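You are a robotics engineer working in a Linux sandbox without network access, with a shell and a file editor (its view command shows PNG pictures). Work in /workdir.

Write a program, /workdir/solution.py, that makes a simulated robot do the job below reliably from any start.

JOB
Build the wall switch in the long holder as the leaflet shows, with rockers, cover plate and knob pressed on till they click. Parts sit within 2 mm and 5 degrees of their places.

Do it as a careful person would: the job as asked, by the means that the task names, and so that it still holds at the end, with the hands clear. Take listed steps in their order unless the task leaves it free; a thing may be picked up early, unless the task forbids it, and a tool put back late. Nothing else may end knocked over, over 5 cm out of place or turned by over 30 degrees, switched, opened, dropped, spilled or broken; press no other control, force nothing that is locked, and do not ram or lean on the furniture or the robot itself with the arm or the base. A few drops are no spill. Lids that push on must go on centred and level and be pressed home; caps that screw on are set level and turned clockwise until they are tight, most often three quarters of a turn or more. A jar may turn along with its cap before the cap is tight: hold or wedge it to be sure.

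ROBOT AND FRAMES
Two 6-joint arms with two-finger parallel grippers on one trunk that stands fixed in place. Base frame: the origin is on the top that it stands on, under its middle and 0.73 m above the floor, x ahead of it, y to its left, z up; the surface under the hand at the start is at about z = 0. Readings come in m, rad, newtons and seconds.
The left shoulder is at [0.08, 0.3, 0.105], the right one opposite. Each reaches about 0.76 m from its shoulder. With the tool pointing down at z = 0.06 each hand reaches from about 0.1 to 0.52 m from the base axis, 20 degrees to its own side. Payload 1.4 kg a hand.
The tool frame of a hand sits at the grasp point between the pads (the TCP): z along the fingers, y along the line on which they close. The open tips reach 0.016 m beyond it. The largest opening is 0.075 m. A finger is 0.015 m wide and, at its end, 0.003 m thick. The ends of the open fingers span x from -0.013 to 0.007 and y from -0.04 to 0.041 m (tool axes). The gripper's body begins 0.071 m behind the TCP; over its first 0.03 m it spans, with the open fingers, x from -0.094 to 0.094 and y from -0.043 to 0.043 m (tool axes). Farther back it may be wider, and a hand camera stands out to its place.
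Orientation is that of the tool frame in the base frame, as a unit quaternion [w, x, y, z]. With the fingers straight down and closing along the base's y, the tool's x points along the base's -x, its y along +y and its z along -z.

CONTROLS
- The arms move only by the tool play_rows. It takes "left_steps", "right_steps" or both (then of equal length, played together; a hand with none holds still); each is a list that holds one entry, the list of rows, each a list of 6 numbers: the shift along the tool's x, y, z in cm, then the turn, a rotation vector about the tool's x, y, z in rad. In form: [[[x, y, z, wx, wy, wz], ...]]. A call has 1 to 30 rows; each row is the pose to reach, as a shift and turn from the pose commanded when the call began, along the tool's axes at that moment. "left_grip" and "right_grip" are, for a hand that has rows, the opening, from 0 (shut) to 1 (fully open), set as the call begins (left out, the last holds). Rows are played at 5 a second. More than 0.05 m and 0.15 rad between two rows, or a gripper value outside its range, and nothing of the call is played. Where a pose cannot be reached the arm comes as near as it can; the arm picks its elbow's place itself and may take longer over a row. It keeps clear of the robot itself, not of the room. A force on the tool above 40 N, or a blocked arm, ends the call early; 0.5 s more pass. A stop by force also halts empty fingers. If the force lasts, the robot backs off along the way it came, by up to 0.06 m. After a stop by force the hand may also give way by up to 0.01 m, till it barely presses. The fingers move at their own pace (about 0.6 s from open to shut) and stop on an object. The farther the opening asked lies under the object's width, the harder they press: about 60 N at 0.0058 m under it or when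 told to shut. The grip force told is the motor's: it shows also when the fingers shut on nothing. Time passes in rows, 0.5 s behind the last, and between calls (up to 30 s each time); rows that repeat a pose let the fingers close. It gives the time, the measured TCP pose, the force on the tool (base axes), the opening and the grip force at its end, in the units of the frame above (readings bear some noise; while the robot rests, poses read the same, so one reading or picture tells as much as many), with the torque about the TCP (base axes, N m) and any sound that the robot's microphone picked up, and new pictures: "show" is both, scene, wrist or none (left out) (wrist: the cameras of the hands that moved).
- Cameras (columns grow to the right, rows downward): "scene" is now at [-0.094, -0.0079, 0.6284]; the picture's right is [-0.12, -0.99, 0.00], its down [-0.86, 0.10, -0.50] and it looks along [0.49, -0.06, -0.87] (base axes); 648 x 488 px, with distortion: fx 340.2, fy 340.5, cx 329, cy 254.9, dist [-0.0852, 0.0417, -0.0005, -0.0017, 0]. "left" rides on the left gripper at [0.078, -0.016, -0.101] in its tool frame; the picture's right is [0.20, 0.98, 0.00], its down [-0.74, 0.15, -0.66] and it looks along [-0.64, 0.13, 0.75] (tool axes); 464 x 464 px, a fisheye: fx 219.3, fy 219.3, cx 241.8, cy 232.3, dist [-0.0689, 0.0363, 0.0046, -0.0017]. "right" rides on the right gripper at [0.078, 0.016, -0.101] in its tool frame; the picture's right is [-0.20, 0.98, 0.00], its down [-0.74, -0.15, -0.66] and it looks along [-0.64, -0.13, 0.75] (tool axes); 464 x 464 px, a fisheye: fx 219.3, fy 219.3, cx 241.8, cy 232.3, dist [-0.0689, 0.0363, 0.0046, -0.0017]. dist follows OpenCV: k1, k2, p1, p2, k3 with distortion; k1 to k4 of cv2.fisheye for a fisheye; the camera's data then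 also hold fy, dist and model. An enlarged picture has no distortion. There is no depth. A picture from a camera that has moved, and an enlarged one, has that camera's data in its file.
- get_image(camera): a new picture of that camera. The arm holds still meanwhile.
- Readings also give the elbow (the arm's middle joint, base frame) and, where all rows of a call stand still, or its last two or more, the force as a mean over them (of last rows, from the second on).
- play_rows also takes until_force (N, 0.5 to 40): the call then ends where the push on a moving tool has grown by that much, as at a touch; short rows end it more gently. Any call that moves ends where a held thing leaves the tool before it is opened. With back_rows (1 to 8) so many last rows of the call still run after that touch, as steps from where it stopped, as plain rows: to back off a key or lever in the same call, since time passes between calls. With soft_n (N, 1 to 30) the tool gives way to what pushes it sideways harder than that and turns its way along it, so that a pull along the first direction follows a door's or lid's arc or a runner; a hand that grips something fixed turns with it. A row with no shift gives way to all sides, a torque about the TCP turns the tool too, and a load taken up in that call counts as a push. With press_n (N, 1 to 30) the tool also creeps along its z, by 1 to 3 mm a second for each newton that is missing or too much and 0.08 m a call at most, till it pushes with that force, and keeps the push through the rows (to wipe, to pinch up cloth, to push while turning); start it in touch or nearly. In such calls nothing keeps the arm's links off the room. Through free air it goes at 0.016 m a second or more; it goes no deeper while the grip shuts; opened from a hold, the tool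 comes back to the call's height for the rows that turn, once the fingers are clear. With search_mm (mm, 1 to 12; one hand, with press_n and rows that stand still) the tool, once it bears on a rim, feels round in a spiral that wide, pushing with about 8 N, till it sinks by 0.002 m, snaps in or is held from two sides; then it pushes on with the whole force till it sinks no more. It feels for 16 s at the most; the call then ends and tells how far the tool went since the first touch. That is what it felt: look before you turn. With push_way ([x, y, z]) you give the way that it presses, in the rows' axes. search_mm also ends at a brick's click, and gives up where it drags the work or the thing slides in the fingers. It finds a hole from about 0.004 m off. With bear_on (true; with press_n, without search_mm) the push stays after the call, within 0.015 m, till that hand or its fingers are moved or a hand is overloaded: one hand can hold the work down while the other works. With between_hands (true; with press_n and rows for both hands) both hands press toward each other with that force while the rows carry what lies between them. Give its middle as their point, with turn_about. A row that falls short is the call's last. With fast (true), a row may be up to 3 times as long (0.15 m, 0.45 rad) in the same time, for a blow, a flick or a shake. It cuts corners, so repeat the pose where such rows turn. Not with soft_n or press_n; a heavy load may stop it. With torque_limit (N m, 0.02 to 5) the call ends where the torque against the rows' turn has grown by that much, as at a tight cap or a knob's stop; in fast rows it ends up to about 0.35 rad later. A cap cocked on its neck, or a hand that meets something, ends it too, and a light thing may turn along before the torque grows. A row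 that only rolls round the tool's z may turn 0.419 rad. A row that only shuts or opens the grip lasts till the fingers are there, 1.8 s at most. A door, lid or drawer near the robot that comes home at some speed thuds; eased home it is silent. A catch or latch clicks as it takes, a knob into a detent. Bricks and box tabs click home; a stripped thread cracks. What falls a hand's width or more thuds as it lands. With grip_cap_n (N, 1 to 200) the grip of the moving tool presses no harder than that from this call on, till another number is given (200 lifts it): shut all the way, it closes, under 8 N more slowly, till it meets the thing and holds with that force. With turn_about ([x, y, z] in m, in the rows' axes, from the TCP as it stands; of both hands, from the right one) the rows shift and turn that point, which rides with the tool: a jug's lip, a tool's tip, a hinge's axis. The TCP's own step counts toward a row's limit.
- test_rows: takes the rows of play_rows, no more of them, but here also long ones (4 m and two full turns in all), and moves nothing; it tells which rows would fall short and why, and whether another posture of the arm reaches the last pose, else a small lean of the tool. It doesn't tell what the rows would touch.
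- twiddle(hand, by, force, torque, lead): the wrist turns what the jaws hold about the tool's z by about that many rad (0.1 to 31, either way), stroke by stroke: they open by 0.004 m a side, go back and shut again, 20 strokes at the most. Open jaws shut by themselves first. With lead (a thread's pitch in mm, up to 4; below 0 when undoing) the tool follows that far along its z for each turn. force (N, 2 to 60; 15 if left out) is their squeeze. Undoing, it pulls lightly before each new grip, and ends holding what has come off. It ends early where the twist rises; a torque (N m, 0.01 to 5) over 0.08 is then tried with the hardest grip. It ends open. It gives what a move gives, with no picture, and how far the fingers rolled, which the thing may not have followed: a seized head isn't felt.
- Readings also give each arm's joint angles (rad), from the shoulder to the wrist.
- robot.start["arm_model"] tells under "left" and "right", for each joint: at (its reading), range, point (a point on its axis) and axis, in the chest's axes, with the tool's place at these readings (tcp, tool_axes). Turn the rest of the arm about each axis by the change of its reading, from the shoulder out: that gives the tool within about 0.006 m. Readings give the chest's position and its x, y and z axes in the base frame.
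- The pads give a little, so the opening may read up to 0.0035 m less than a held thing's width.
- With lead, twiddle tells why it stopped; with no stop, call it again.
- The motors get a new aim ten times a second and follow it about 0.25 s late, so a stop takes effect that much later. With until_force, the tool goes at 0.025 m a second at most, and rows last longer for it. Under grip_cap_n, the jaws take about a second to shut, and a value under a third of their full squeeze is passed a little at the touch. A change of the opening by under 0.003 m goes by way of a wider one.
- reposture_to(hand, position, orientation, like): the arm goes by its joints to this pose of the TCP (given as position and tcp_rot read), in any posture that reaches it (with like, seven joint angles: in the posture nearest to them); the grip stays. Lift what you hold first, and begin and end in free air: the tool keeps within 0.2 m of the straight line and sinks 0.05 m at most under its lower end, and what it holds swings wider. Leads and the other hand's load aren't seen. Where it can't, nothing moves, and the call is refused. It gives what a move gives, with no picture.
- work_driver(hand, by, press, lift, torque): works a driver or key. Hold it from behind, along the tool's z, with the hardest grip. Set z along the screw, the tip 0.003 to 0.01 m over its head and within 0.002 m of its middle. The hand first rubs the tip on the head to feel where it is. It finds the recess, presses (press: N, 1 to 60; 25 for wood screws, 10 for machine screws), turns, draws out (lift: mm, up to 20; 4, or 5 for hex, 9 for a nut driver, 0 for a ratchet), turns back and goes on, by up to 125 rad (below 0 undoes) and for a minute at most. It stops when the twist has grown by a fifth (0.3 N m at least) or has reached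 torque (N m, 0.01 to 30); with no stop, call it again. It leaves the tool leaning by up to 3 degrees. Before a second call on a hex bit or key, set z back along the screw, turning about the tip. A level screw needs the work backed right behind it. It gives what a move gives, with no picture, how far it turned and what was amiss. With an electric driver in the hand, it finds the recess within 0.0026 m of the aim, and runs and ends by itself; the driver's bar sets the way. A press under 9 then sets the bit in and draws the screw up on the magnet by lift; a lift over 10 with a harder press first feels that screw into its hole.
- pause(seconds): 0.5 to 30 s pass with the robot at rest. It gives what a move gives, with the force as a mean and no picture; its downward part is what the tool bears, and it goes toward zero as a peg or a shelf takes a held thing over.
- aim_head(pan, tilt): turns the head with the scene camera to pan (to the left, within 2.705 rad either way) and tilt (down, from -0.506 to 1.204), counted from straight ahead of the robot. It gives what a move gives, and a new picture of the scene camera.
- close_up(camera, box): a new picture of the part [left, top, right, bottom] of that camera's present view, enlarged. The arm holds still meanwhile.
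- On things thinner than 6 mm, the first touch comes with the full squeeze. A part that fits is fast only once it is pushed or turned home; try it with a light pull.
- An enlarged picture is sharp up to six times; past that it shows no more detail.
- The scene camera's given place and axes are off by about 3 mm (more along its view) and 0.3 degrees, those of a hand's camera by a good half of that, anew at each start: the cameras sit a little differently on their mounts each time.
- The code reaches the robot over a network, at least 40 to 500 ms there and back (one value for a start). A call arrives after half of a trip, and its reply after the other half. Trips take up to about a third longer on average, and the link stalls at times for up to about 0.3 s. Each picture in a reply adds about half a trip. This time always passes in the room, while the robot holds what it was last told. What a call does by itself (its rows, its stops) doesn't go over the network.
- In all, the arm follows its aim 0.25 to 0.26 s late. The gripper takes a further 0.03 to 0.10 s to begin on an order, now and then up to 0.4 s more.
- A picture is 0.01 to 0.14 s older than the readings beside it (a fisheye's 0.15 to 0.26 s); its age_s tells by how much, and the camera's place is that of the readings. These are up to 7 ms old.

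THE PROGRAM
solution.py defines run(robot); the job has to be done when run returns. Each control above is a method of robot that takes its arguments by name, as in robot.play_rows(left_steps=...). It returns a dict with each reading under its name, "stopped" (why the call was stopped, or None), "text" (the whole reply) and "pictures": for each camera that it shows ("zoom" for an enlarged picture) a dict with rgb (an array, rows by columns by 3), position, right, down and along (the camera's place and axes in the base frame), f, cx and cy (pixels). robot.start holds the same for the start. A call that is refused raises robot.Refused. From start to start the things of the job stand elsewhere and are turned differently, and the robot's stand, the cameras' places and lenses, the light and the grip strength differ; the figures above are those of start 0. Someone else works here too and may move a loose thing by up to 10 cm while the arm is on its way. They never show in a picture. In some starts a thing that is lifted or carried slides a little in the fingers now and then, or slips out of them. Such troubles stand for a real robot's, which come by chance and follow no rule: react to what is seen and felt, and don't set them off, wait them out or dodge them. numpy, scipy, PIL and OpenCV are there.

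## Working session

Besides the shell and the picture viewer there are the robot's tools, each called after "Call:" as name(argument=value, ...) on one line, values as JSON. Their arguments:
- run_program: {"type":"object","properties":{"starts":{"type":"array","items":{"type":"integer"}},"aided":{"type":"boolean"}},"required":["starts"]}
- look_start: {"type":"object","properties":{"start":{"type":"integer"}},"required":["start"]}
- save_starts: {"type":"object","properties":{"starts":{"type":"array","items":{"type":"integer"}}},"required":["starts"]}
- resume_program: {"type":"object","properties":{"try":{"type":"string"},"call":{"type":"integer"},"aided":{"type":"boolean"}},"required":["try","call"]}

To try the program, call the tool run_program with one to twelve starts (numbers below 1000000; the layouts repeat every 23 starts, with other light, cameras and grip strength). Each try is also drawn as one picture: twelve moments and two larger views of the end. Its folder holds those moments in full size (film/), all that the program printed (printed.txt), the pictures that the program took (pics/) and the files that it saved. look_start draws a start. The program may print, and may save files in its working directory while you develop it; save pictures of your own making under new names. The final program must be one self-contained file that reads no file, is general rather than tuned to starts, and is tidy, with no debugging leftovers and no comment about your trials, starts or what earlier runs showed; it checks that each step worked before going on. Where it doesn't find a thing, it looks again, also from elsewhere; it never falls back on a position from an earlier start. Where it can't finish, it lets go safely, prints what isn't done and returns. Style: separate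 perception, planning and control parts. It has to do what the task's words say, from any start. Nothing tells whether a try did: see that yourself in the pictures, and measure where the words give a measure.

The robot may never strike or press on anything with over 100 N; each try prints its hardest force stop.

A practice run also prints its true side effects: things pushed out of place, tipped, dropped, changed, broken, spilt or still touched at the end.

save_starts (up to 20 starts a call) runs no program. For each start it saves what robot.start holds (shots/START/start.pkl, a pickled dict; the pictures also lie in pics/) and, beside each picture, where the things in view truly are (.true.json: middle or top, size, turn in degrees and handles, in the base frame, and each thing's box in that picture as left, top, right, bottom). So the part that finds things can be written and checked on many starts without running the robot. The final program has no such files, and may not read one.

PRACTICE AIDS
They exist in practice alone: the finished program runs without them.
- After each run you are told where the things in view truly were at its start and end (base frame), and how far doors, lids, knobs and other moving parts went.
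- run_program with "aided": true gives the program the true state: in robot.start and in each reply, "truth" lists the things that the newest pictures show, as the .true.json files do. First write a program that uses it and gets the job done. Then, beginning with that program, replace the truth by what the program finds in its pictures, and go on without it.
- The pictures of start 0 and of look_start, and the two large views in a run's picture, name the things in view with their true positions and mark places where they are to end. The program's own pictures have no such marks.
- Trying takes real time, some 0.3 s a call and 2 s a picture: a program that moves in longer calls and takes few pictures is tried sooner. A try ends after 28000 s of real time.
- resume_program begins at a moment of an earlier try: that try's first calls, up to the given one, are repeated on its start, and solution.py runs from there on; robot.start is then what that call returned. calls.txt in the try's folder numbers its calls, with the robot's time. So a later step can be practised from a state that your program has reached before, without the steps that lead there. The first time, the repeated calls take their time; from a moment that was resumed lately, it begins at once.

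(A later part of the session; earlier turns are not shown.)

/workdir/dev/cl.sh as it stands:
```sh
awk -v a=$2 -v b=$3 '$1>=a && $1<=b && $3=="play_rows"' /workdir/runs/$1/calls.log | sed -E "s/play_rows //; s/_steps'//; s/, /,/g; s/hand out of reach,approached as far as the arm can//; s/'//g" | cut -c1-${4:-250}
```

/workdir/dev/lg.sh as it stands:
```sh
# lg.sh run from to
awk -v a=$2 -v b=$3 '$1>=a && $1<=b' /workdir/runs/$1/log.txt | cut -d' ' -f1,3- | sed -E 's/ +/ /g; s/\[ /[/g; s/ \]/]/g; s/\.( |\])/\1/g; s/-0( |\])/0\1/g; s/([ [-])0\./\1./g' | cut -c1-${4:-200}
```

Call:
run_program(starts=[35,39,46,47,48,49,50,52,53,54,56,57])

```text
start 35: the program ran to its end; ended at 206 s after 106 calls; force stops 0; side effects: none; picture: runs/018_start35/film.png
truly, at the start (base frame, m): switch frame middle [0.009, -0.191, 0.006], turned 23.0 degrees; switch body middle [0.349, -0.265, 0.01], turned 163.0 degrees; contact slider middle [0.128, -0.072, 0.006], turned 86.0 degrees; switch body middle [0.377, -0.315, 0.01], turned -35.0 degrees; contact slider middle [0.426, -0.2, 0.006], turned 17.0 degrees; switch body middle [0.605, -0.208, 0.01], turned 55.0 degrees; contact slider middle [0.292, -0.486, 0.006], turned -78.0 degrees; dimmer module middle [0.144, -0.254, 0.015], turned 65.0 degrees; red rocker middle [0.349, -0.169, 0.006], turned 145.0 degrees; white rocker middle [0.501, -0.257, 0.006], turned -157.0 degrees; white rocker middle [0.342, -0.442, 0.006], turned -17.0 degrees; cover plate middle [0.193, 0.011, 0.004], turned 145.0 degrees; dimmer knob middle [0.246, -0.291, 0.008], turned -139.0 degrees; contact deck middle [0.527, -0.491, 0.008], turned -48.0 degrees; contact deck middle [0.594, -0.424, 0.008], turned -40.0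 degrees; contact deck middle [0.661, -0.357, 0.008], turned -51.0 degrees
truly, at the end (base frame, m): switch frame middle [0.227, -0.134, 0.017], turned -45.0 degrees; switch body middle [0.349, -0.265, 0.01], turned 163.0 degrees; contact slider middle [0.128, -0.072, 0.006], turned 86.0 degrees; switch body middle [0.217, -0.121, 0.033], turned 119.0 degrees; contact slider middle [0.426, -0.2, 0.006], turned 17.0 degrees; switch body middle [0.605, -0.208, 0.01], turned 55.0 degrees; contact slider middle [0.292, -0.486, 0.006], turned -78.0 degrees; dimmer module middle [0.144, -0.254, 0.015], turned 65.0 degrees; red rocker middle [0.349, -0.169, 0.006], turned 145.0 degrees; white rocker middle [0.501, -0.257, 0.006], turned -157.0 degrees; white rocker middle [0.342, -0.442, 0.006], turned -17.0 degrees; cover plate middle [0.193, 0.011, 0.004], turned 145.0 degrees; dimmer knob middle [0.246, -0.291, 0.008], turned -139.0 degrees; wall switch leaflet middle [0.468, 0.021, 0.133], turned -39.0 degrees; contact deck middle [0.527, -0.491, 0.008], turned -48.0 degrees
switch frame: the switch frame is not where it was seen
switch body: the right arm was stopped: it has no room there
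switch body: the right arm was stopped: it has no room there
switch body: the right arm was stopped: it has no room there
switch body: the right arm was stopped: it has no room there
switch body: the right arm was stopped: it has no room there
switch body: the right arm was stopped: it has no room there
switch body: the right arm was stopped: it has no room there
switch body: the right arm was stopped: it has no room there
switch body: the right arm was stopped: it has no room there
switch body: the right arm was stopped: it has no room there
switch body: the right arm was stopped: it has no room there
switch body: the right arm was stopped: it has no room there
switch body: the right arm was stopped: it has no room there
switch body: the right arm was stopped: it has no room there
Stopped: the switch body could not be fitted.
Not fitted: switch body, switch body, switch body, dimmer module, contact slider, contact slider, contact slider, red rocker, white rocker, white rocker, cover plate, dimmer knob

start 39: the program ran to its end; ended at 465 s after 237 calls; force stops 0; side effects: none; picture: runs/018_start39/film.png
truly, at the start (base frame, m): switch frame middle [0.198, 0.376, 0.006], turned 89.0 degrees; switch body middle [0.142, 0.22, 0.01], turned -111.0 degrees; contact slider middle [0.281, 0.062, 0.006], turned -43.0 degrees; switch body middle [0.38, -0.181, 0.01], turned 150.0 degrees; contact slider middle [0.33, 0.056, 0.006], turned -93.0 degrees; switch body middle [0.098, -0.034, 0.01], turned 53.0 degrees; contact slider middle [0.279, 0.349, 0.006], turned -14.0 degrees; dimmer module middle [0.219, -0.122, 0.015], turned -88.0 degrees; red rocker middle [0.098, 0.094, 0.006], turned 141.0 degrees; white rocker middle [0.27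, -0.186, 0.006], turned 82.0 degrees; white rocker middle [0.18, 0.153, 0.006], turned -108.0 degrees; cover plate middle [0.294, 0.525, 0.004], turned -95.0 degrees; dimmer knob middle [0.425, 0.052, 0.008], turned -112.0 degrees; contact deck middle [0.37, -0.27, 0.008], turned -85.0 degrees; contact deck middle [0.465, -0.27, 0.008], turned -96.0 degrees; front plate middle [0.37, -0.39, 0.009], turned -95.0 degrees
truly, at the end (base frame, m): switch frame middle [0.315, 0.195, 0.017], turned 90.0 degrees; switch body middle [0.315, 0.183, 0.024], turned -90.0 degrees; contact slider middle [0.281, 0.062, 0.006], turned -43.0 degrees; switch body middle [0.315, 0.233, 0.024], turned -90.0 degrees; contact slider middle [0.33, 0.056, 0.006], turned -93.0 degrees; switch body middle [0.315, 0.208, 0.024], turned -91.0 degrees; contact slider middle [0.279, 0.349, 0.006], turned -14.0 degrees; dimmer module middle [0.299, 0.037, 0.011], turned 3.0 degrees; red rocker middle [0.098, 0.094, 0.006], turned 141.0 degrees; white rocker middle [0.27, -0.186, 0.006], turned 82.0 degrees; white rocker middle [0.18, 0.153, 0.006], turned -108.0 degrees; cover plate middle [0.294, 0.525, 0.004], turned -95.0 degrees; dimmer knob middle [0.425, 0.052, 0.008], turned -112.0 degrees; rear plate middle [0.275, -0.39, 0.041], turned -86.0 degrees; contact deck middle [0.275, -0.27, 0.008], turned -93.0 degrees; front plate middle [0.37, -0.39, 0.009], turned -95.0 degrees
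dimmer module: the left arm was stopped: stopped in row 11 (left hand): the held thing left the tool; the commanded pose is now the measured one
dimmer module: the dimmer module is not where it was seen
dimmer module: the dimmer module is not where it was seen
dimmer module: the dimmer module is not where it was seen
dimmer module: the dimmer module is not where it was seen
dimmer module: the dimmer module is not where it was seen
dimmer module: the dimmer module is not where it was seen
dimmer module: the dimmer module is not where it was seen
dimmer module: the dimmer module is not where it was seen
dimmer module: the dimmer module is not where it was seen
dimmer module: the dimmer module is not where it was seen
dimmer module: the dimmer module is not where it was seen
dimmer module: the dimmer module is not where it was seen
dimmer module: the dimmer module is not where it was seen
Stopped: the dimmer module could not be fitted.
Not fitted: dimmer module, contact slider, contact slider, contact slider, red rocker, white rocker, white rocker, cover plate, dimmer knob

start 46: the program ran to its end; ended at 627 s after 323 calls; force stops 0; side effects: none; picture: runs/018_start46/film.png
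truly, at the start (base frame, m): switch frame middle [0.132, 0.119, 0.006], turned -91.0 degrees; switch body middle [0.206, -0.08, 0.01], turned -129.0 degrees; contact slider middle [0.205, -0.167, 0.006], turned 99.0 degrees; switch body middle [0.237, 0.099, 0.01], turned 144.0 degrees; contact slider middle [0.431, -0.345, 0.006], turned 171.0 degrees; switch body middle [0.148, -0.259, 0.01], turned -5.0 degrees; contact slider middle [0.422, -0.102, 0.006], turned -59.0 degrees; dimmer module middle [0.408, 0.064, 0.015], turned 163.0 degrees; red rocker middle [0.323, -0.252, 0.006], turned 119.0 degrees; white rocker middle [0.399, -0.242, 0.006], turned 116.0 degrees; white rocker middle [0.211, -0.345, 0.006], turned 20.0 degrees; cover plate middle [0.363, 0.182, 0.004], turned 81.0 degrees; dimmer knob middle [0.332, -0.178, 0.008], turned 77.0 degrees; contact deck middle [0.37, -0.47, 0.008], turned -85.0 degrees; contact deck middle [0.465, -0.47, 0.008], turned -96.0 degrees; contact deck middle [0.275, -0.47, 0.008], turned -93.0 degrees
truly, at the end (base frame, m): switch frame middle [0.315, -0.005, 0.017], turned -90.0 degrees; switch body middle [0.316, 0.032, 0.024], turned 90.0 degrees; switch body middle [0.316, -0.018, 0.024], turned 90.0 degrees; contact slider middle [0.316, 0.032, 0.034], turned 0.0 degrees; dimmer module middle [0.316, -0.043, 0.029], turned 90.0 degrees; red rocker middle [0.316, 0.032, 0.039], turned -91.0 degrees; white rocker middle [0.316, 0.007, 0.039], turned -90.0 degrees; white rocker middle [0.316, -0.018, 0.039], turned 90.0 degrees; cover plate middle [0.315, -0.005, 0.027], turned 90.0 degrees; dimmer knob middle [0.316, -0.043, 0.042], turned -102.0 degrees; contact deck middle [0.275, -0.47, 0.008],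 turned -93.0 degrees; rear plate middle [0.275, -0.59, 0.041], turned -86.0 degrees; contact deck middle [0.37, -0.47, 0.008], turned -85.0 degrees; front plate middle [0.37, -0.59, 0.009], turned -95.0 degrees; contact deck middle [0.465, -0.47, 0.008], turned -96.0 degrees; marking plate middle [0.465, -0.59, 0.004], turned -83.0 degrees
dimmer module: the dimmer module is not where it was seen
The wall switch is built.

start 47: the program ran to its end; ended at 641 s after 352 calls; force stops 0; side effects: none; picture: runs/018_start47/film.png
truly, at the start (base frame, m): switch frame middle [0.176, 0.229, 0.006], turned -11.0 degrees; switch body middle [0.4, -0.168, 0.01], turned 124.0 degrees; contact slider middle [0.198, 0.014, 0.006], turned -135.0 degrees; switch body middle [0.333, -0.034, 0.01], turned -63.0 degrees; contact slider middle [0.31, -0.256, 0.006], turned 89.0 degrees; switch body middle [0.142, 0.057, 0.01], turned 52.0 degrees; contact slider middle [0.293, -0.102, 0.006], turned 117.0 degrees; dimmer module middle [0.483, -0.24, 0.015], turned -107.0 degrees; red rocker middle [0.222, 0.072, 0.006], turned 20.0 degrees; white rocker middle [0.198, -0.199, 0.006], turned -140.0 degrees; white rocker middle [0.45, 0.008, 0.006], turned -178.0 degrees; cover plate middle [0.348, 0.311, 0.004], turned -91.0 degrees; dimmer knob middle [0.235, -0.09, 0.008], turned 19.0 degrees; contact deck middle [0.37, -0.37, 0.008], turned -85.0 degrees; contact deck middle [0.465, -0.37, 0.008], turned -96.0 degrees; contact deck middle [0.275, -0.37, 0.008], turned -93.0 degrees
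truly, at the end (base frame, m): switch frame middle [0.315, 0.095, 0.017], turned -90.0 degrees; switch body middle [0.315, 0.108, 0.024], turned -90.0 degrees; switch body middle [0.315, 0.133, 0.024], turned -89.0 degrees; dimmer module middle [0.316, 0.058, 0.029], turned -90.0 degrees; red rocker middle [0.315, 0.133, 0.039], turned 90.0 degrees; white rocker middle [0.315, 0.083, 0.039], turned -90.0 degrees; white rocker middle [0.315, 0.108, 0.039], turned 90.0 degrees; cover plate middle [0.315, 0.095, 0.027], turned -90.0 degrees; dimmer knob middle [0.316, 0.058, 0.042], turned 110.0 degrees; rear plate middle [0.275, -0.49, 0.041], turned -86.0 degrees; contact deck middle [0.275, -0.37, 0.008], turned -93.0 degrees; front plate middle [0.37, -0.49, 0.009], turned -95.0 degrees; contact deck middle [0.37, -0.37, 0.008], turned -85.0 degrees; marking plate middle [0.465, -0.49, 0.004], turned -83.0 degrees; contact deck middle [0.465, -0.37, 0.008], turned -96.0 degrees
switch frame: the switch frame is not in the fingers
The wall switch is built.

start 48: the program ran to its end; ended at 267 s after 149 calls; force stops 0; side effects: none; picture: runs/018_start48/film.png
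truly, at the start (base frame, m): switch frame middle [0.103, -0.114, 0.006], turned -41.0 degrees; switch body middle [0.323, -0.282, 0.01], turned 151.0 degrees; contact slider middle [0.4, -0.037, 0.006], turned 165.0 degrees; switch body middle [0.472, -0.478, 0.01], turned -82.0 degrees; contact slider middle [0.169, -0.28, 0.006], turned -164.0 degrees; switch body middle [0.295, -0.481, 0.01], turned 28.0 degrees; contact slider middle [0.487, -0.134, 0.006], turned 108.0 degrees; dimmer module middle [0.544, -0.181, 0.015], turned -81.0 degrees; red rocker middle [0.412, -0.117, 0.006], turned -35.0 degrees; white rocker middle [0.614, -0.282, 0.006], turned 84.0 degrees; white rocker middle [0.451, -0.276, 0.006], turned 38.0 degrees; cover plate middle [0.181, 0.049, 0.004], turned -75.0 degrees; dimmer knob middle [0.156, -0.224, 0.008], turned 21.0 degrees; wall switch leaflet middle [0.493, 0.077, 0.133], turned -48.0 degrees; contact deck middle [0.598, -0.491, 0.008], turned -48.0 degrees; contact deck middle [0.665, -0.424, 0.008], turned -40.0 degrees
truly, at the end (base frame, m): switch frame middle [0.298, -0.134, 0.017], turned -45.0 degrees; switch body middle [0.289, -0.125, 0.024], turned -45.0 degrees; contact slider middle [0.4, -0.037, 0.006], turned 165.0 degrees; switch body middle [0.307, -0.143, 0.024], turned 135.0 degrees; contact slider middle [0.169, -0.28, 0.006], turned -164.0 degrees; switch body middle [0.271, -0.108, 0.024], turned -45.0 degrees; contact slider middle [0.487, -0.134, 0.006], turned 108.0 degrees; dimmer module middle [0.279, 0.027, 0.015], turned -3.0 degrees; red rocker middle [0.412, -0.117, 0.006], turned -35.0 degrees; white rocker middle [0.614, -0.282, 0.006], turned 84.0 degrees; white rocker middle [0.451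, -0.276, 0.006], turned 38.0 degrees; cover plate middle [0.181, 0.049, 0.004], turned -75.0 degrees; dimmer knob middle [0.156, -0.224, 0.008], turned 21.0 degrees; wall switch leaflet middle [0.493, 0.077, 0.133], turned -48.0 degrees
dimmer module: the right arm was stopped: it has no room there
dimmer module: the right arm was stopped: it has no room there
dimmer module: the right arm was stopped: it has no room there
dimmer module: the right arm was stopped: it has no room there
dimmer module: the right arm was stopped: it has no room there
dimmer module: the right arm was stopped: it has no room there
dimmer module: the right arm was stopped: it has no room there
dimmer module: the right arm was stopped: it has no room there
dimmer module: the right arm was stopped: it has no room there
dimmer module: the right arm was stopped: it has no room there
dimmer module: the right arm was stopped: it has no room there
dimmer module: the right arm was stopped: it has no room there
dimmer module: the right arm was stopped: it has no room there
dimmer module: the right arm was stopped: it has no room there
Stopped: the dimmer module could not be fitted.
Not fitted: dimmer module, contact slider, contact slider, contact slider, red rocker, white rocker, white rocker, cover plate, dimmer knob

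start 49: the program ran to its end; ended at 533 s after 306 calls; force stops 0; side effects: none; picture: runs/018_start49/film.png
truly, at the start (base frame, m): switch frame middle [0.164, 0.203, 0.006], turned -4.0 degrees; switch body middle [0.216, -0.01, 0.01], turned 139.0 degrees; contact slider middle [0.289, -0.183, 0.006], turned 8.0 degrees; switch body middle [0.443, -0.326, 0.01], turned -152.0 degrees; contact slider middle [0.213, -0.158, 0.006], turned 158.0 degrees; switch body middle [0.16, -0.223, 0.01], turned 173.0 degrees; contact slider middle [0.348, -0.145, 0.006], turned 170.0 degrees; dimmer module middle [0.419, -0.106, 0.015], turned -8.0 degrees; red rocker middle [0.09, -0.096, 0.006], turned 174.0 degrees; white rocker middle [0.177, 0.104, 0.006], turned -116.0 degrees; white rocker middle [0.421, 0.048, 0.006], turned 179.0 degrees; cover plate middle [0.356, 0.194, 0.004], turned -132.0 degrees; dimmer knob middle [0.236, -0.201, 0.008], turned -78.0 degrees; contact deck middle [0.37, -0.47, 0.008], turned -85.0 degrees; contact deck middle [0.465, -0.47, 0.008], turned -96.0 degrees; contact deck middle [0.275, -0.47, 0.008], turned -93.0 degrees
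truly, at the end (base frame, m): switch frame middle [0.315, -0.005, 0.017], turned -90.0 degrees; switch body middle [0.315, 0.032, 0.024], turned 89.0 degrees; switch body middle [0.314, -0.017, 0.024], turned -90.0 degrees; switch body middle [0.315, 0.007, 0.024], turned -90.0 degrees; dimmer module middle [0.315, -0.042, 0.029], turned 90.0 degrees; red rocker middle [0.315, 0.032, 0.039], turned 90.0 degrees; white rocker middle [0.315, 0.007, 0.039], turned -90.0 degrees; white rocker middle [0.314, -0.017, 0.039], turned 90.0 degrees; cover plate middle [0.315, -0.005, 0.027], turned -90.0 degrees; dimmer knob middle [0.315, -0.042, 0.042], turned 42.0 degrees; contact deck middle [0.275, -0.47, 0.008], turned -93.0 degrees; rear plate middle [0.275, -0.59, 0.041], turned -86.0 degrees; contact deck middle [0.37, -0.47, 0.008], turned -85.0 degrees; front plate middle [0.37, -0.59, 0.009], turned -95.0 degrees; contact deck middle [0.465, -0.47, 0.008], turned -96.0 degrees; marking plate middle [0.465, -0.59, 0.004], turned -83.0 degrees
The wall switch is built.

start 50: the program ran to its end; ended at 681 s after 356 calls; force stops 2, the hardest at 57 N; side effects: none; picture: runs/018_start50/film.png
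truly, at the start (base frame, m): switch frame middle [0.14, 0.178, 0.006], turned -17.0 degrees; switch body middle [0.262, 0.17, 0.01], turned 40.0 degrees; contact slider middle [0.348, -0.103, 0.006], turned -108.0 degrees; switch body middle [0.036, -0.17, 0.01], turned -76.0 degrees; contact slider middle [0.41, -0.041, 0.006], turned 165.0 degrees; switch body middle [0.266, -0.104, 0.01], turned -91.0 degrees; contact slider middle [0.408, -0.24, 0.006], turned 167.0 degrees; dimmer module middle [0.145, -0.017, 0.015], turned 71.0 degrees; red rocker middle [0.198, 0.055, 0.006], turned -60.0 degrees; white rocker middle [0.45, 0.056, 0.006], turned -79.0 degrees; white rocker middle [0.474, -0.321, 0.006], turned 132.0 degrees; cover plate middle [0.382, 0.27, 0.004], turned -28.0 degrees; dimmer knob middle [0.465, -0.266, 0.008], turned -157.0 degrees; contact deck middle [0.37, -0.42, 0.008], turned -85.0 degrees; contact deck middle [0.465, -0.42, 0.008], turned -96.0 degrees; contact deck middle [0.275, -0.42, 0.008], turned -93.0 degrees
truly, at the end (base frame, m): switch frame middle [0.315, 0.045, 0.017], turned -90.0 degrees; switch body middle [0.315, 0.083, 0.024], turned 90.0 degrees; switch body middle [0.315, 0.033, 0.024], turned -90.0 degrees; contact slider middle [0.315, 0.033, 0.034], turned -180.0 degrees; dimmer module middle [0.315, 0.008, 0.029], turned 90.0 degrees; red rocker middle [0.315, 0.083, 0.039], turned -90.0 degrees; white rocker middle [0.315, 0.033, 0.039], turned -89.0 degrees; white rocker middle [0.315, 0.058, 0.039], turned -91.0 degrees; cover plate middle [0.315, 0.045, 0.027], turned -90.0 degrees; dimmer knob middle [0.315, 0.008, 0.042], turned 22.0 degrees; rear plate middle [0.275, -0.54, 0.041], turned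 -86.0 degrees; contact deck middle [0.275, -0.42, 0.008], turned -93.0 degrees; front plate middle [0.37, -0.54, 0.009], turned -95.0 degrees; contact deck middle [0.37, -0.42, 0.008], turned -85.0 degrees; marking plate middle [0.465, -0.54, 0.004], turned -83.0 degrees; contact deck middle [0.465, -0.42, 0.008], turned -96.0 degrees
switch frame: the switch frame has shifted too far in the fingers
switch body: the right arm was stopped: it has no room there
switch body: the right arm was stopped: stopped in row 12 (right hand): the force on the tool passed its limit at 44 N (the readings are from after the stop) (hand on the robot's body); the commanded pose is now the measured one
switch body: the left arm was stopped: it has no room there
switch body: the right arm was stopped: stopped in row 2 (right hand): the force on the tool passed its limit at 57 N (the readings are from after the stop) (hand on the robot's body); the commanded pose is now the measured one
switch body: the right arm was stopped: it has no room there
The wall switch is built.

start 52: the program ran to its end; ended at 510 s after 313 calls; force stops 0; side effects: none; picture: runs/018_start52/film.png
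truly, at the start (base frame, m): switch frame middle [0.214, 0.241, 0.006], turned 166.0 degrees; switch body middle [0.344, -0.118, 0.01], turned -155.0 degrees; contact slider middle [0.362, 0.238, 0.006], turned 163.0 degrees; switch body middle [0.066, -0.098, 0.01], turned -158.0 degrees; contact slider middle [0.426, 0.03, 0.006], turned -6.0 degrees; switch body middle [0.255, -0.198, 0.01], turned 117.0 degrees; contact slider middle [0.206, -0.12, 0.006], turned 2.0 degrees; dimmer module middle [0.421, -0.111, 0.015], turned -118.0 degrees; red rocker middle [0.275, -0.099, 0.006], turned 140.0 degrees; white rocker middle [0.418, 0.206, 0.006], turned 170.0 degrees; white rocker middle [0.202, 0.101, 0.006], turned 10.0 degrees; cover plate middle [0.414, 0.419, 0.004], turned -46.0 degrees; dimmer knob middle [0.245, -0.273, 0.008], turned -172.0 degrees; contact deck middle [0.37, -0.37, 0.008], turned -85.0 degrees; contact deck middle [0.465, -0.37, 0.008], turned -96.0 degrees; contact deck middle [0.275, -0.37, 0.008], turned -93.0 degrees
truly, at the end (base frame, m): switch frame middle [0.315, 0.095, 0.017], turned 90.0 degrees; contact slider middle [0.315, 0.133, 0.034], turned -179.0 degrees; contact slider middle [0.315, 0.108, 0.034], turned 0.0 degrees; switch body middle [0.315, 0.083, 0.024], turned -90.0 degrees; dimmer module middle [0.315, 0.058, 0.029], turned -90.0 degrees; red rocker middle [0.315, 0.133, 0.039], turned 90.0 degrees; white rocker middle [0.315, 0.083, 0.039], turned 90.0 degrees; white rocker middle [0.315, 0.108, 0.039], turned -90.0 degrees; cover plate middle [0.315, 0.095, 0.027], turned -90.0 degrees; dimmer knob middle [0.315, 0.058, 0.042], turned 10.0 degrees; rear plate middle [0.275, -0.49, 0.041], turned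 -86.0 degrees; contact deck middle [0.275, -0.37, 0.008], turned -93.0 degrees; front plate middle [0.37, -0.49, 0.009], turned -95.0 degrees; contact deck middle [0.37, -0.37, 0.008], turned -85.0 degrees; marking plate middle [0.465, -0.49, 0.004], turned -83.0 degrees; contact deck middle [0.465, -0.37, 0.008], turned -96.0 degrees
The wall switch is built.

start 53: the program ran to its end; ended at 609 s after 307 calls; force stops 0; side effects: none; picture: runs/018_start53/film.png
truly, at the start (base frame, m): switch frame middle [0.237, 0.19, 0.006], turned -30.0 degrees; switch body middle [0.235, -0.022, 0.01], turned 102.0 degrees; contact slider middle [0.346, -0.207, 0.006], turned 140.0 degrees; switch body middle [0.176, 0.04, 0.01], turned -167.0 degrees; contact slider middle [0.431, -0.018, 0.006], turned 99.0 degrees; switch body middle [0.285, -0.225, 0.01], turned -102.0 degrees; contact slider middle [0.263, -0.289, 0.006], turned 73.0 degrees; dimmer module middle [0.481, -0.355, 0.015], turned 20.0 degrees; red rocker middle [0.313, -0.315, 0.006], turned -2.0 degrees; white rocker middle [0.457, 0.054, 0.006], turned 15.0 degrees; white rocker middle [0.41, -0.327, 0.006], turned -36.0 degrees; cover plate middle [0.395, 0.191, 0.004], turned 83.0 degrees; dimmer knob middle [0.085, 0.007, 0.008], turned -178.0 degrees; contact deck middle [0.37, -0.47, 0.008], turned -85.0 degrees; contact deck middle [0.465, -0.47, 0.008], turned -96.0 degrees; contact deck middle [0.275, -0.47, 0.008], turned -93.0 degrees
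truly, at the end (base frame, m): switch frame middle [0.315, -0.005, 0.017], turned -90.0 degrees; switch body middle [0.314, -0.017, 0.024], turned 90.0 degrees; switch body middle [0.315, 0.033, 0.024], turned -90.0 degrees; contact slider middle [0.314, -0.016, 0.034], turned 180.0 degrees; switch body middle [0.315, 0.008, 0.024], turned -90.0 degrees; dimmer module middle [0.314, -0.042, 0.029], turned 90.0 degrees; red rocker middle [0.315, 0.033, 0.039], turned 90.0 degrees; white rocker middle [0.314, -0.017, 0.039], turned -90.0 degrees; white rocker middle [0.315, 0.008, 0.039], turned 90.0 degrees; cover plate middle [0.315, -0.005, 0.027], turned 90.0 degrees; dimmer knob middle [0.314, -0.042, 0.042], turned -27.0 degrees; contact deck middle [0.275, -0.47, 0.008], turned -93.0 degrees; rear plate middle [0.275, -0.59, 0.041], turned -86.0 degrees; contact deck middle [0.37, -0.47, 0.008], turned -85.0 degrees; front plate middle [0.37, -0.59, 0.009], turned -95.0 degrees; contact deck middle [0.465, -0.47, 0.008], turned -96.0 degrees
The wall switch is built.

start 54: the program ran to its end; ended at 476 s after 426 calls; force stops 0; side effects: none; picture: runs/018_start54/film.png
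truly, at the start (base frame, m): switch frame middle [0.109, -0.072, 0.006], turned -94.0 degrees; switch body middle [0.183, 0.02, 0.01], turned -28.0 degrees; contact slider middle [0.209, -0.375, 0.006], turned 169.0 degrees; switch body middle [0.323, -0.285, 0.01], turned 43.0 degrees; contact slider middle [0.408, -0.164, 0.006], turned -74.0 degrees; switch body middle [0.184, -0.514, 0.01], turned -16.0 degrees; contact slider middle [0.222, -0.109, 0.006], turned -107.0 degrees; dimmer module middle [0.254, -0.235, 0.015], turned -86.0 degrees; red rocker middle [0.368, 0.026, 0.006], turned -101.0 degrees; white rocker middle [0.482, -0.28, 0.006], turned 44.0 degrees; white rocker middle [0.411, -0.038, 0.006], turned 49.0 degrees; cover plate middle [0.136, 0.164, 0.004], turned -19.0 degrees; dimmer knob middle [0.404, -0.27, 0.008], turned 31.0 degrees; contact deck middle [0.37, -0.57, 0.008], turned -85.0 degrees; contact deck middle [0.465, -0.57, 0.008], turned -96.0 degrees; contact deck middle [0.275, -0.57, 0.008], turned -93.0 degrees
truly, at the end (base frame, m): switch frame middle [0.315, -0.105, 0.017], turned -90.0 degrees; switch body middle [0.316, -0.068, 0.024], turned 90.0 degrees; contact slider middle [0.126, -0.326, 0.006], turned 165.0 degrees; switch body middle [0.316, -0.093, 0.024], turned 90.0 degrees; contact slider middle [0.316, -0.067, 0.034], turned 0.0 degrees; switch body middle [0.316, -0.118, 0.024], turned 90.0 degrees; contact slider middle [0.316, -0.093, 0.034], turned 0.0 degrees; dimmer module middle [0.315, -0.143, 0.029], turned 90.0 degrees; red rocker middle [0.368, 0.026, 0.006], turned -101.0 degrees; white rocker middle [0.482, -0.28, 0.006], turned 44.0 degrees; white rocker middle [0.411, -0.038, 0.006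], turned 49.0 degrees; cover plate middle [0.136, 0.164, 0.004], turned -19.0 degrees; dimmer knob middle [0.404, -0.27, 0.008], turned 31.0 degrees; contact deck middle [0.275, -0.57, 0.008], turned -93.0 degrees; rear plate middle [0.275, -0.69, 0.041], turned -86.0 degrees; contact deck middle [0.37, -0.57, 0.008], turned -85.0 degrees
contact slider: the contact slider is not where it was seen
contact slider: no contact slider was found within reach
contact slider: no contact slider was found within reach
contact slider: no contact slider was found within reach
contact slider: no contact slider was found within reach
contact slider: no contact slider was found within reach
contact slider: no contact slider was found within reach
contact slider: no contact slider was found within reach
contact slider: no contact slider was found within reach
contact slider: no contact slider was found within reach
contact slider: no contact slider was found within reach
contact slider: no contact slider was found within reach
contact slider: no contact slider was found within reach
contact slider: no contact slider was found within reach
contact slider: no contact slider was found within reach
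Stopped: the contact slider could not be fitted.
Not fitted: contact slider, red rocker, white rocker, white rocker, cover plate, dimmer knob

start 56: the program ran to its end; ended at 504 s after 307 calls; force stops 0; side effects: none; picture: runs/018_start56/film.png
truly, at the start (base frame, m): switch frame middle [0.179, 0.03, 0.006], turned -127.0 degrees; switch body middle [0.199, -0.174, 0.01], turned -171.0 degrees; contact slider middle [0.231, -0.228, 0.006], turned -10.0 degrees; switch body middle [0.197, -0.078, 0.01], turned 89.0 degrees; contact slider middle [0.105, -0.163, 0.006], turned 115.0 degrees; switch body middle [0.413, -0.198, 0.01], turned 136.0 degrees; contact slider middle [0.356, 0.011, 0.006], turned 144.0 degrees; dimmer module middle [0.072, -0.441, 0.015], turned 113.0 degrees; red rocker middle [0.314, -0.403, 0.006], turned 42.0 degrees; white rocker middle [0.277, -0.28, 0.006], turned 123.0 degrees; white rocker middle [0.55, -0.419, 0.006], turned -170.0 degrees; cover plate middle [0.231, 0.187, 0.004], turned 7.0 degrees; dimmer knob middle [0.408, -0.388, 0.008], turned -114.0 degrees; contact deck middle [0.37, -0.57, 0.008], turned -85.0 degrees; contact deck middle [0.465, -0.57, 0.008], turned -96.0 degrees; wall switch leaflet middle [0.61, -0.07, 0.133], turned -88.0 degrees
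truly, at the end (base frame, m): switch frame middle [0.315, -0.105, 0.017], turned -90.0 degrees; switch body middle [0.316, -0.117, 0.024], turned 90.0 degrees; contact slider middle [0.316, -0.092, 0.034], turned -180.0 degrees; dimmer module middle [0.316, -0.143, 0.029], turned 90.0 degrees; red rocker middle [0.316, -0.068, 0.039], turned 89.0 degrees; white rocker middle [0.316, -0.093, 0.039], turned -90.0 degrees; white rocker middle [0.316, -0.117, 0.039], turned -91.0 degrees; cover plate middle [0.315, -0.105, 0.027], turned -90.0 degrees; dimmer knob middle [0.316, -0.143, 0.042], turned 124.0 degrees; contact deck middle [0.275, -0.57, 0.008], turned -93.0 degrees; rear plate middle [0.275, -0.69, 0.041], turned -86.0 degrees; contact deck middle [0.37, -0.57, 0.008], turned -85.0 degrees; front plate middle [0.37, -0.69, 0.009], turned -95.0 degrees; contact deck middle [0.465, -0.57, 0.008], turned -96.0 degrees; marking plate middle [0.465, -0.69, 0.004], turned -83.0 degrees
contact slider: the contact slider is not where it was seen
The wall switch is built.

start 57: the program ran to its end; ended at 535 s after 310 calls; force stops 0; side effects: none; picture: runs/018_start57/film.png
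truly, at the start (base frame, m): switch frame middle [0.183, 0.145, 0.006], turned -138.0 degrees; switch body middle [0.337, -0.376, 0.01], turned -80.0 degrees; contact slider middle [0.36, -0.241, 0.006], turned 101.0 degrees; switch body middle [0.097, -0.071, 0.01], turned -19.0 degrees; contact slider middle [0.419, 0.004, 0.006], turned -13.0 degrees; switch body middle [0.462, -0.178, 0.01], turned 14.0 degrees; contact slider middle [0.227, -0.379, 0.006], turned 161.0 degrees; dimmer module middle [0.484, -0.43, 0.015], turned -110.0 degrees; red rocker middle [0.201, -0.018, 0.006], turned -154.0 degrees; white rocker middle [0.109, -0.159, 0.006], turned 41.0 degrees; white rocker middle [0.183, -0.256, 0.006], turned -67.0 degrees; cover plate middle [0.427, 0.105, 0.004], turned 115.0 degrees; dimmer knob middle [0.35, -0.453, 0.008], turned 108.0 degrees; wall switch leaflet middle [0.609, -0.181, 0.133], turned -93.0 degrees; contact deck middle [0.37, -0.57, 0.008], turned -85.0 degrees; contact deck middle [0.465, -0.57, 0.008], turned -96.0 degrees
truly, at the end (base frame, m): switch frame middle [0.315, -0.105, 0.017], turned -90.0 degrees; switch body middle [0.316, -0.117, 0.024], turned 90.0 degrees; contact slider middle [0.316, -0.117, 0.034], turned 0.0 degrees; switch body middle [0.315, -0.092, 0.024], turned 90.0 degrees; dimmer module middle [0.316, -0.143, 0.029], turned 90.0 degrees; red rocker middle [0.316, -0.067, 0.039], turned -91.0 degrees; white rocker middle [0.315, -0.092, 0.039], turned 89.0 degrees; white rocker middle [0.316, -0.117, 0.039], turned 90.0 degrees; cover plate middle [0.315, -0.105, 0.027], turned 90.0 degrees; dimmer knob middle [0.316, -0.143, 0.042], turned -12.0 degrees; contact deck middle [0.275, -0.57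, 0.008], turned -93.0 degrees; rear plate middle [0.275, -0.69, 0.041], turned -86.0 degrees; contact deck middle [0.37, -0.57, 0.008], turned -85.0 degrees; front plate middle [0.37, -0.69, 0.009], turned -95.0 degrees; contact deck middle [0.465, -0.57, 0.008], turned -96.0 degrees; marking plate middle [0.465, -0.69, 0.004], turned -83.0 degrees
switch body: the switch body is not where it was seen
The wall switch is built.
```

```bash
cd /workdir; echo 35; bash dev/lg.sh 018_start35 70 95 230; bash dev/cl.sh 018_start35 83 91 330; echo 48; bash dev/lg.sh 018_start48 116 134 230;  bash dev/cl.sh 018_start48 127 133 330
```

```text
35
71 watch line_up [.96, .91] miss [-.3 .7 7.6 .1 0 -.3] hold [-.3 .1 -.3 .1 .1 .1] jump [-.3 0 -.1 .1 .1 .1] Fz .9
73 watch push_home [.94, .98] miss [.4 .2 .2 .1 -.1 0] hold [-.2 0 -.3 0 0 .2] jump [.7 0 -.1 0 0 -.1] Fz .6
73 PUSH switch frame True
76 CONFIRM switch frame [.97, .9] [.3 .2 -.3 -.2 -.3 0] 
76 == 2 switch body
76 LEG right body 371,-314 .97 turn 0 lean 0 open 56 cost .0 .1s
79 locate [.96] miss [-8.4 8.2 31.8 .6 .5 -.8] moved [3.6 -3.3 .2] jump [-3.6 -3.4 -3.1 0 -.6 .2]
81 locate [.97] miss [0 .6 .4 -.3 -.5 .1] moved [1.3 -.6 .1] jump [.3 -.1 -.1 -.2 .3 .1]
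83 got 39.4 hold [0 0 .5 0 .4 0] err [4.7 -3 -1.6 -1.5 .2 -2]
84 # right hand out of reach, approached as far as the arm can: row 28 (row 28: the arm would meet the other arm; short by .006 m and .07 rad)
85 # right hand out of reach, approached as far as the arm can: row 1 (row 1: the arm would meet the other arm; short by .009 m and .105 rad)
85 !! SETBACK in bring : the right arm was stopped: it has no room there []
86 # right hand out of reach, approached as far as the arm can: row 1 (row 1: the arm would meet the other arm; short by .01 m and .0 rad)
86 !! SETBACK in recover : the right arm was stopped: it has no room there []
87 # right hand out of reach, approached as far as the arm can: row 1 (row 1: the arm would meet the other arm; short by .01 m and .0 rad)
87 !! SETBACK in recover : the right arm was stopped: it has no room there []
88 # right hand out of reach, approached as far as the arm can: row 1 (row 1: the arm would meet the other arm; short by .01 m and .0 rad)
88 !! SETBACK in recover : the right arm was stopped: it has no room there []
89 # right hand out of reach, approached as far as the arm can: row 1 (row 1: the arm would meet the other arm; short by .01 m and .0 rad)
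89 !! SETBACK in recover : the right arm was stopped: it has no room there []
90 # right hand out of reach, approached as far as the arm can: row 1 (row 1: the arm would meet the other arm; short by .01 m and .0 rad)
90 !! SETBACK in recover : the right arm was stopped: it has no room there []
91 # right hand out of reach, approached as far as the arm can: row 1 (row 1: the arm would meet the other arm; short by .01 m and .0 rad)
91 !! SETBACK in recover : the right arm was stopped: it has no room there []
92 # right hand out of reach, approached as far as the arm can: row 1 (row 1: the arm would meet the other arm; short by .01 m and .0 rad)
92 !! SETBACK in recover : the right arm was stopped: it has no room there []
93 # right hand out of reach, approached as far as the arm can: row 1 (row 1: the arm would meet the other arm; short by .01 m and .0 rad)
93 !! SETBACK in recover : the right arm was stopped: it has no room there []
94 # right hand out of reach, approached as far as the arm can: row 1 (row 1: the arm would meet the other arm; short by .01 m and .0 rad)
94 !! SETBACK in recover : the right arm was stopped: it has no room there []
95 # right hand out of reach, approached as far as the arm can: row 1 (row 1: the arm would meet the other arm; short by .01 m and .0 rad)
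95 !! SETBACK in recover : the right arm was stopped: it has no room there []
83 167.4 {right: 3x[0.04,-0.02,-2.34,-0.01,-0.0,-0.0]} ([0.3733,-0.3077,0.0462],[-0.3,0.5,-1.4],0.0394,[-0.094,0.344,0.0,1.737,1.068,1.578,0.548]) []
84 173.7 {right: 29x[24.4,5.3,-5.61,0.05,-0.02,-2.85]} ([0.2214,-0.1269,0.1042],[1.6,1.0,0.6],0.0394,[0.998,-0.058,0.0,1.969,1.232,1.595,-1.035]) [right : row 28 (row 28: the arm would meet the other arm; short by 0.006 m and 0.07 rad)]
85 174.5 {right: 4x[-0.82,0.31,-0.04,0.0,0.0,-0.11]} ([0.2214,-0.127,0.1041],[0.9,0.9,0.2],0.0394,[0.998,-0.059,0.0,1.97,1.232,1.595,-1.035]) [right : row 1 (row 1: the arm would meet the other arm; short by 0.009 m and 0.105 rad)]
86 175.4 {right: 3x[0.04,-0.02,-2.0,0.0,-0.0,0.0]} ([0.2214,-0.127,0.1041],[1.1,1.4,0.4],0.0394,[0.998,-0.059,0.0,1.97,1.232,1.595,-1.035]) [right : row 1 (row 1: the arm would meet the other arm; short by 0.01 m and 0.0 rad)]
87 176.2 {right: 3x[0.04,-0.02,-2.0,0.0,-0.0,0.0]} ([0.2214,-0.127,0.1041],[1.5,1.5,0.6],0.0394,[0.998,-0.059,0.0,1.97,1.232,1.595,-1.035]) [right : row 1 (row 1: the arm would meet the other arm; short by 0.01 m and 0.0 rad)]
88 177.0 {right: 3x[0.04,-0.02,-2.0,0.0,-0.0,0.0]} ([0.2214,-0.127,0.1041],[1.7,1.5,0.3],0.0394,[0.998,-0.059,0.0,1.97,1.232,1.595,-1.035]) [right : row 1 (row 1: the arm would meet the other arm; short by 0.01 m and 0.0 rad)]
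89 177.8 {right: 3x[0.04,-0.02,-2.0,0.0,-0.0,0.0]} ([0.2214,-0.1271,0.1041],[0.6,0.8,-0.3],0.0394,[0.998,-0.059,0.0,1.97,1.232,1.595,-1.035]) [right : row 1 (row 1: the arm would meet the other arm; short by 0.01 m and 0.0 rad)]
90 178.7 {right: 3x[0.05,-0.02,-2.0,0.0,-0.0,0.0]} ([0.2213,-0.1271,0.1041],[1.5,1.7,1.4],0.0394,[0.998,-0.059,0.0,1.97,1.232,1.595,-1.035]) [right : row 1 (row 1: the arm would meet the other arm; short by 0.01 m and 0.0 rad)]
91 179.5 {right: 3x[0.05,-0.02,-2.0,0.0,-0.0,0.0]} ([0.2212,-0.1268,0.104],[0.7,-0.6,0.2],0.0394,[1.0,-0.058,0.0,1.97,1.23,1.595,-1.035]) [right : row 1 (row 1: the arm would meet the other arm; short by 0.01 m and 0.0 rad)]
48
117 watch push_home [1.0, .94] miss [0 .6 -.1 .1 .2 -.3] hold [-.3 -.1 .2 -.2 .6 -.1] jump [.1 -.1 -.5 0 0 -.1] Fz 6.8
117 PUSH switch body True
120 CONFIRM switch body [.9, .97] [.1 .3 -.2 -.6 .1 .3] 
120 == 5 dimmer module
120 LEG right module 550,-178 .91 turn 0 lean 0 open 56 cost 4.9 RELAY [260 40 180] 1.8s
123 locate [.96] miss [2.8 -6.5 44.1 -.7 0 .1] moved [-.5 2.8 -.3] jump [1.2 3.9 -3.8 -1 .1 .1]
125 locate [.94] miss [-1.5 -1.3 -.3 .2 -.4 .1] moved [1 2.1 -.2] jump [.2 -.3 -.7 .2 .4 .3]
127 got 39.4 hold [1.1 -1.4 -.4 -7 .6 0] err [-2 1.3 2.7 1.6 1.6 3.2]
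128 # right hand out of reach, approached as far as the arm can: row 16 (row 16: the arm would meet the other arm; short by .021 m and .087 rad)
128 !! SETBACK in bring : the right arm was stopped: it has no room there []
129 # right hand out of reach, approached as far as the arm can: row 1 (row 1: the arm would meet the other arm; short by .006 m and .0 rad)
129 !! SETBACK in recover : the right arm was stopped: it has no room there []
130 # right hand out of reach, approached as far as the arm can: row 1 (row 1: the arm would meet the other arm; short by .01 m and .0 rad)
130 !! SETBACK in recover : the right arm was stopped: it has no room there []
131 # right hand out of reach, approached as far as the arm can: row 1 (row 1: the arm would meet the other arm; short by .01 m and .0 rad)
131 !! SETBACK in recover : the right arm was stopped: it has no room there []
132 # right hand out of reach, approached as far as the arm can: row 1 (row 1: the arm would meet the other arm; short by .01 m and .0 rad)
132 !! SETBACK in recover : the right arm was stopped: it has no room there []
133 # right hand out of reach, approached as far as the arm can: row 1 (row 1: the arm would meet the other arm; short by .009 m and .0 rad)
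133 !! SETBACK in recover : the right arm was stopped: it has no room there []
134 # right hand out of reach, approached as far as the arm can: row 1 (row 1: the arm would meet the other arm; short by .009 m and .0 rad)
134 !! SETBACK in recover : the right arm was stopped: it has no room there []
127 234.0 {right: 4x[-0.04,0.55,-2.5,-0.01,0.0,-0.0]} ([0.546,-0.1758,0.0529],[-1.8,-0.6,-2.1],0.0394,[0.169,0.805,0.0,0.993,1.182,1.59,1.531]) []
128 237.8 {right: 19x[26.83,-22.69,-9.3,0.08,0.11,-1.41]} ([0.2754,0.0332,0.1036],[-0.4,0.1,-0.6],0.0394,[0.913,0.564,0.0,1.182,1.361,1.587,0.948]) [right : row 16 (row 16: the arm would meet the other arm; short by 0.021 m and 0.087 rad)]
129 238.7 {right: 3x[-0.07,0.04,-2.01,-0.0,-0.0,0.0]} ([0.2764,0.0346,0.1086],[-2.7,-2.8,-0.8],0.0394,[0.913,0.564,0.0,1.159,1.375,1.587,0.948]) [right : row 1 (row 1: the arm would meet the other arm; short by 0.006 m and 0.0 rad)]
130 239.5 {right: 3x[-0.07,0.06,-2.01,-0.0,-0.0,0.0]} ([0.2764,0.0347,0.1086],[-1.4,-3.3,-0.8],0.0394,[0.913,0.564,0.0,1.159,1.375,1.587,0.948]) [right : row 1 (row 1: the arm would meet the other arm; short by 0.01 m and 0.0 rad)]
131 240.3 {right: 3x[-0.07,0.06,-2.01,-0.0,-0.0,0.0]} ([0.2764,0.0347,0.1086],[-1.7,-1.5,-0.8],0.0394,[0.913,0.564,0.0,1.159,1.375,1.587,0.948]) [right : row 1 (row 1: the arm would meet the other arm; short by 0.01 m and 0.0 rad)]
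132 241.2 {right: 3x[-0.07,0.06,-2.01,-0.0,-0.0,0.0]} ([0.2765,0.0347,0.1087],[-1.6,-1.4,-0.6],0.0394,[0.913,0.564,0.0,1.159,1.375,1.587,0.948]) [right : row 1 (row 1: the arm would meet the other arm; short by 0.01 m and 0.0 rad)]
133 242.0 {right: 3x[-0.07,0.06,-2.01,-0.0,-0.0,0.0]} ([0.2765,0.0347,0.1087],[-2.0,-0.8,0.2],0.0394,[0.913,0.564,0.0,1.159,1.375,1.587,0.948]) [right : row 1 (row 1: the arm would meet the other arm; short by 0.009 m and 0.0 rad)]
```

```bash
cd /workdir && echo 50; grep -nE "SETBACK|LEG|#|route" runs/018_start50/log.txt | cut -d: -f2- | cut -c1-230 | head -40
```

```text
50
24 15.8 LEG left frame 139,176 0.98 turn 0 lean -0 open 70 cost 0.0 0.1s
34 48.7 !! SETBACK in insert : the switch frame has shifted too far in the fingers []
42 63.6 LEG left frame 181,162 1.00 turn 0 lean -0 open 70 cost 0.0 0.1s
69 99.7 LEG left body 261,167 0.98 turn 0 lean -0 open 56 cost 0.0 0.2s
88 128.0 LEG left body 265,-107 0.99 turn -0 lean 8 open 56 cost 0.6 0.1s
109 158.8 LEG right body 35,-172 0.99 turn 90 lean -0 open 31 cost 10.7 RELAY [ 220.    0. -150.] 2.6s
115 181.4    #  right hand out of reach, approached as far as the arm can: row 16 (row 16: the arm would meet the robot's body; short by 0.01 m and 0.0 rad)
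115 181.4 !! SETBACK in fetch : the right arm was stopped: it has no room there []
115 181.4 LEG right body 35,-172 0.99 turn -90 lean -0 open 31 cost 10.8 RELAY [220.   0.  90.] 2.3s
117 193.4    # stopped in row 12 (right hand): the force on the tool passed its limit at 44 N (the readings are from after the stop) (hand on the robot's body); the commanded pose is now the measured one stops so far: 1, the harde
117 193.4 !! SETBACK in fetch : the right arm was stopped: stopped in row 12 (right hand): the force on the tool passed its limit at 44 N (the readings are from after the stop) (hand on the robot's body); the commanded pose is now
117 193.4 LEG left body 35,-172 0.99 turn 85 lean -21 open 38 cost 12.3 RELAY [220.   0. -90.] 2.2s
118 202.4    #  stops so far: 1, the hardest at 44 N
119 209.0    #  stops so far: 1, the hardest at 44 N
120 209.8    #  stops so far: 1, the hardest at 44 N
121 216.5    #  stops so far: 1, the hardest at 44 N
122 219.3    #  left hand out of reach, approached as far as the arm can: row 11 (row 11: the arm would meet the robot's body; short by 0.012 m and 0.017 rad) | stops so far: 1, the hardest at 44 N
122 219.3 !! SETBACK in fetch : the left arm was stopped: it has no room there []
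122 219.3 LEG right body 35,-172 0.99 turn 85 lean -21 open 38 cost 12.3 RELAY [220.   0.  30.] 2.2s
123 228.1    #  stops so far: 1, the hardest at 44 N
124 231.2    #  stops so far: 1, the hardest at 44 N
125 237.9    #  stops so far: 1, the hardest at 44 N
127 239.0    # stopped in row 2 (right hand): the force on the tool passed its limit at 57 N (the readings are from after the stop) (hand on the robot's body); the commanded pose is now the measured one stops so far: 2, the hardes
127 239.0 !! SETBACK in grab : the right arm was stopped: stopped in row 2 (right hand): the force on the tool passed its limit at 57 N (the readings are from after the stop) (hand on the robot's body); the commanded pose is now t
127 239.0 LEG right body 31,-172 0.99 turn -95 lean 21 open 38 cost 12.6 RELAY [220.   0.  30.] 2.1s
127 239.0    route right [ 0.04 -0.17  0.05] [0.02 0.02 0.01] None 5.4s
128 247.8    #  right hand out of reach, approached as far as the arm can: row 1 (row 1: the arm would meet the robot's body; short by 0.031 m and 0.0 rad) | stops so far: 2, the hardest at 57 N
128 247.8 !! SETBACK in fetch : the right arm was stopped: it has no room there []
128 247.8 LEG right body 31,-172 0.99 turn 95 lean 21 open 31 cost 13.3 RELAY [ 220.    0. -150.] 2.2s
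129 254.7    #  stops so far: 2, the hardest at 57 N
131 257.1    #  stops so far: 2, the hardest at 57 N
133 258.4    #  stops so far: 2, the hardest at 57 N
134 259.6    #  stops so far: 2, the hardest at 57 N
135 266.4    #  stops so far: 2, the hardest at 57 N
136 267.2    #  stops so far: 2, the hardest at 57 N
138 268.8    #  stops so far: 2, the hardest at 57 N
139 269.9    #  stops so far: 2, the hardest at 57 N
140 272.9    #  stops so far: 2, the hardest at 57 N
141 274.2    #  stops so far: 2, the hardest at 57 N
142 275.6    #  stops so far: 2, the hardest at 57 N
```

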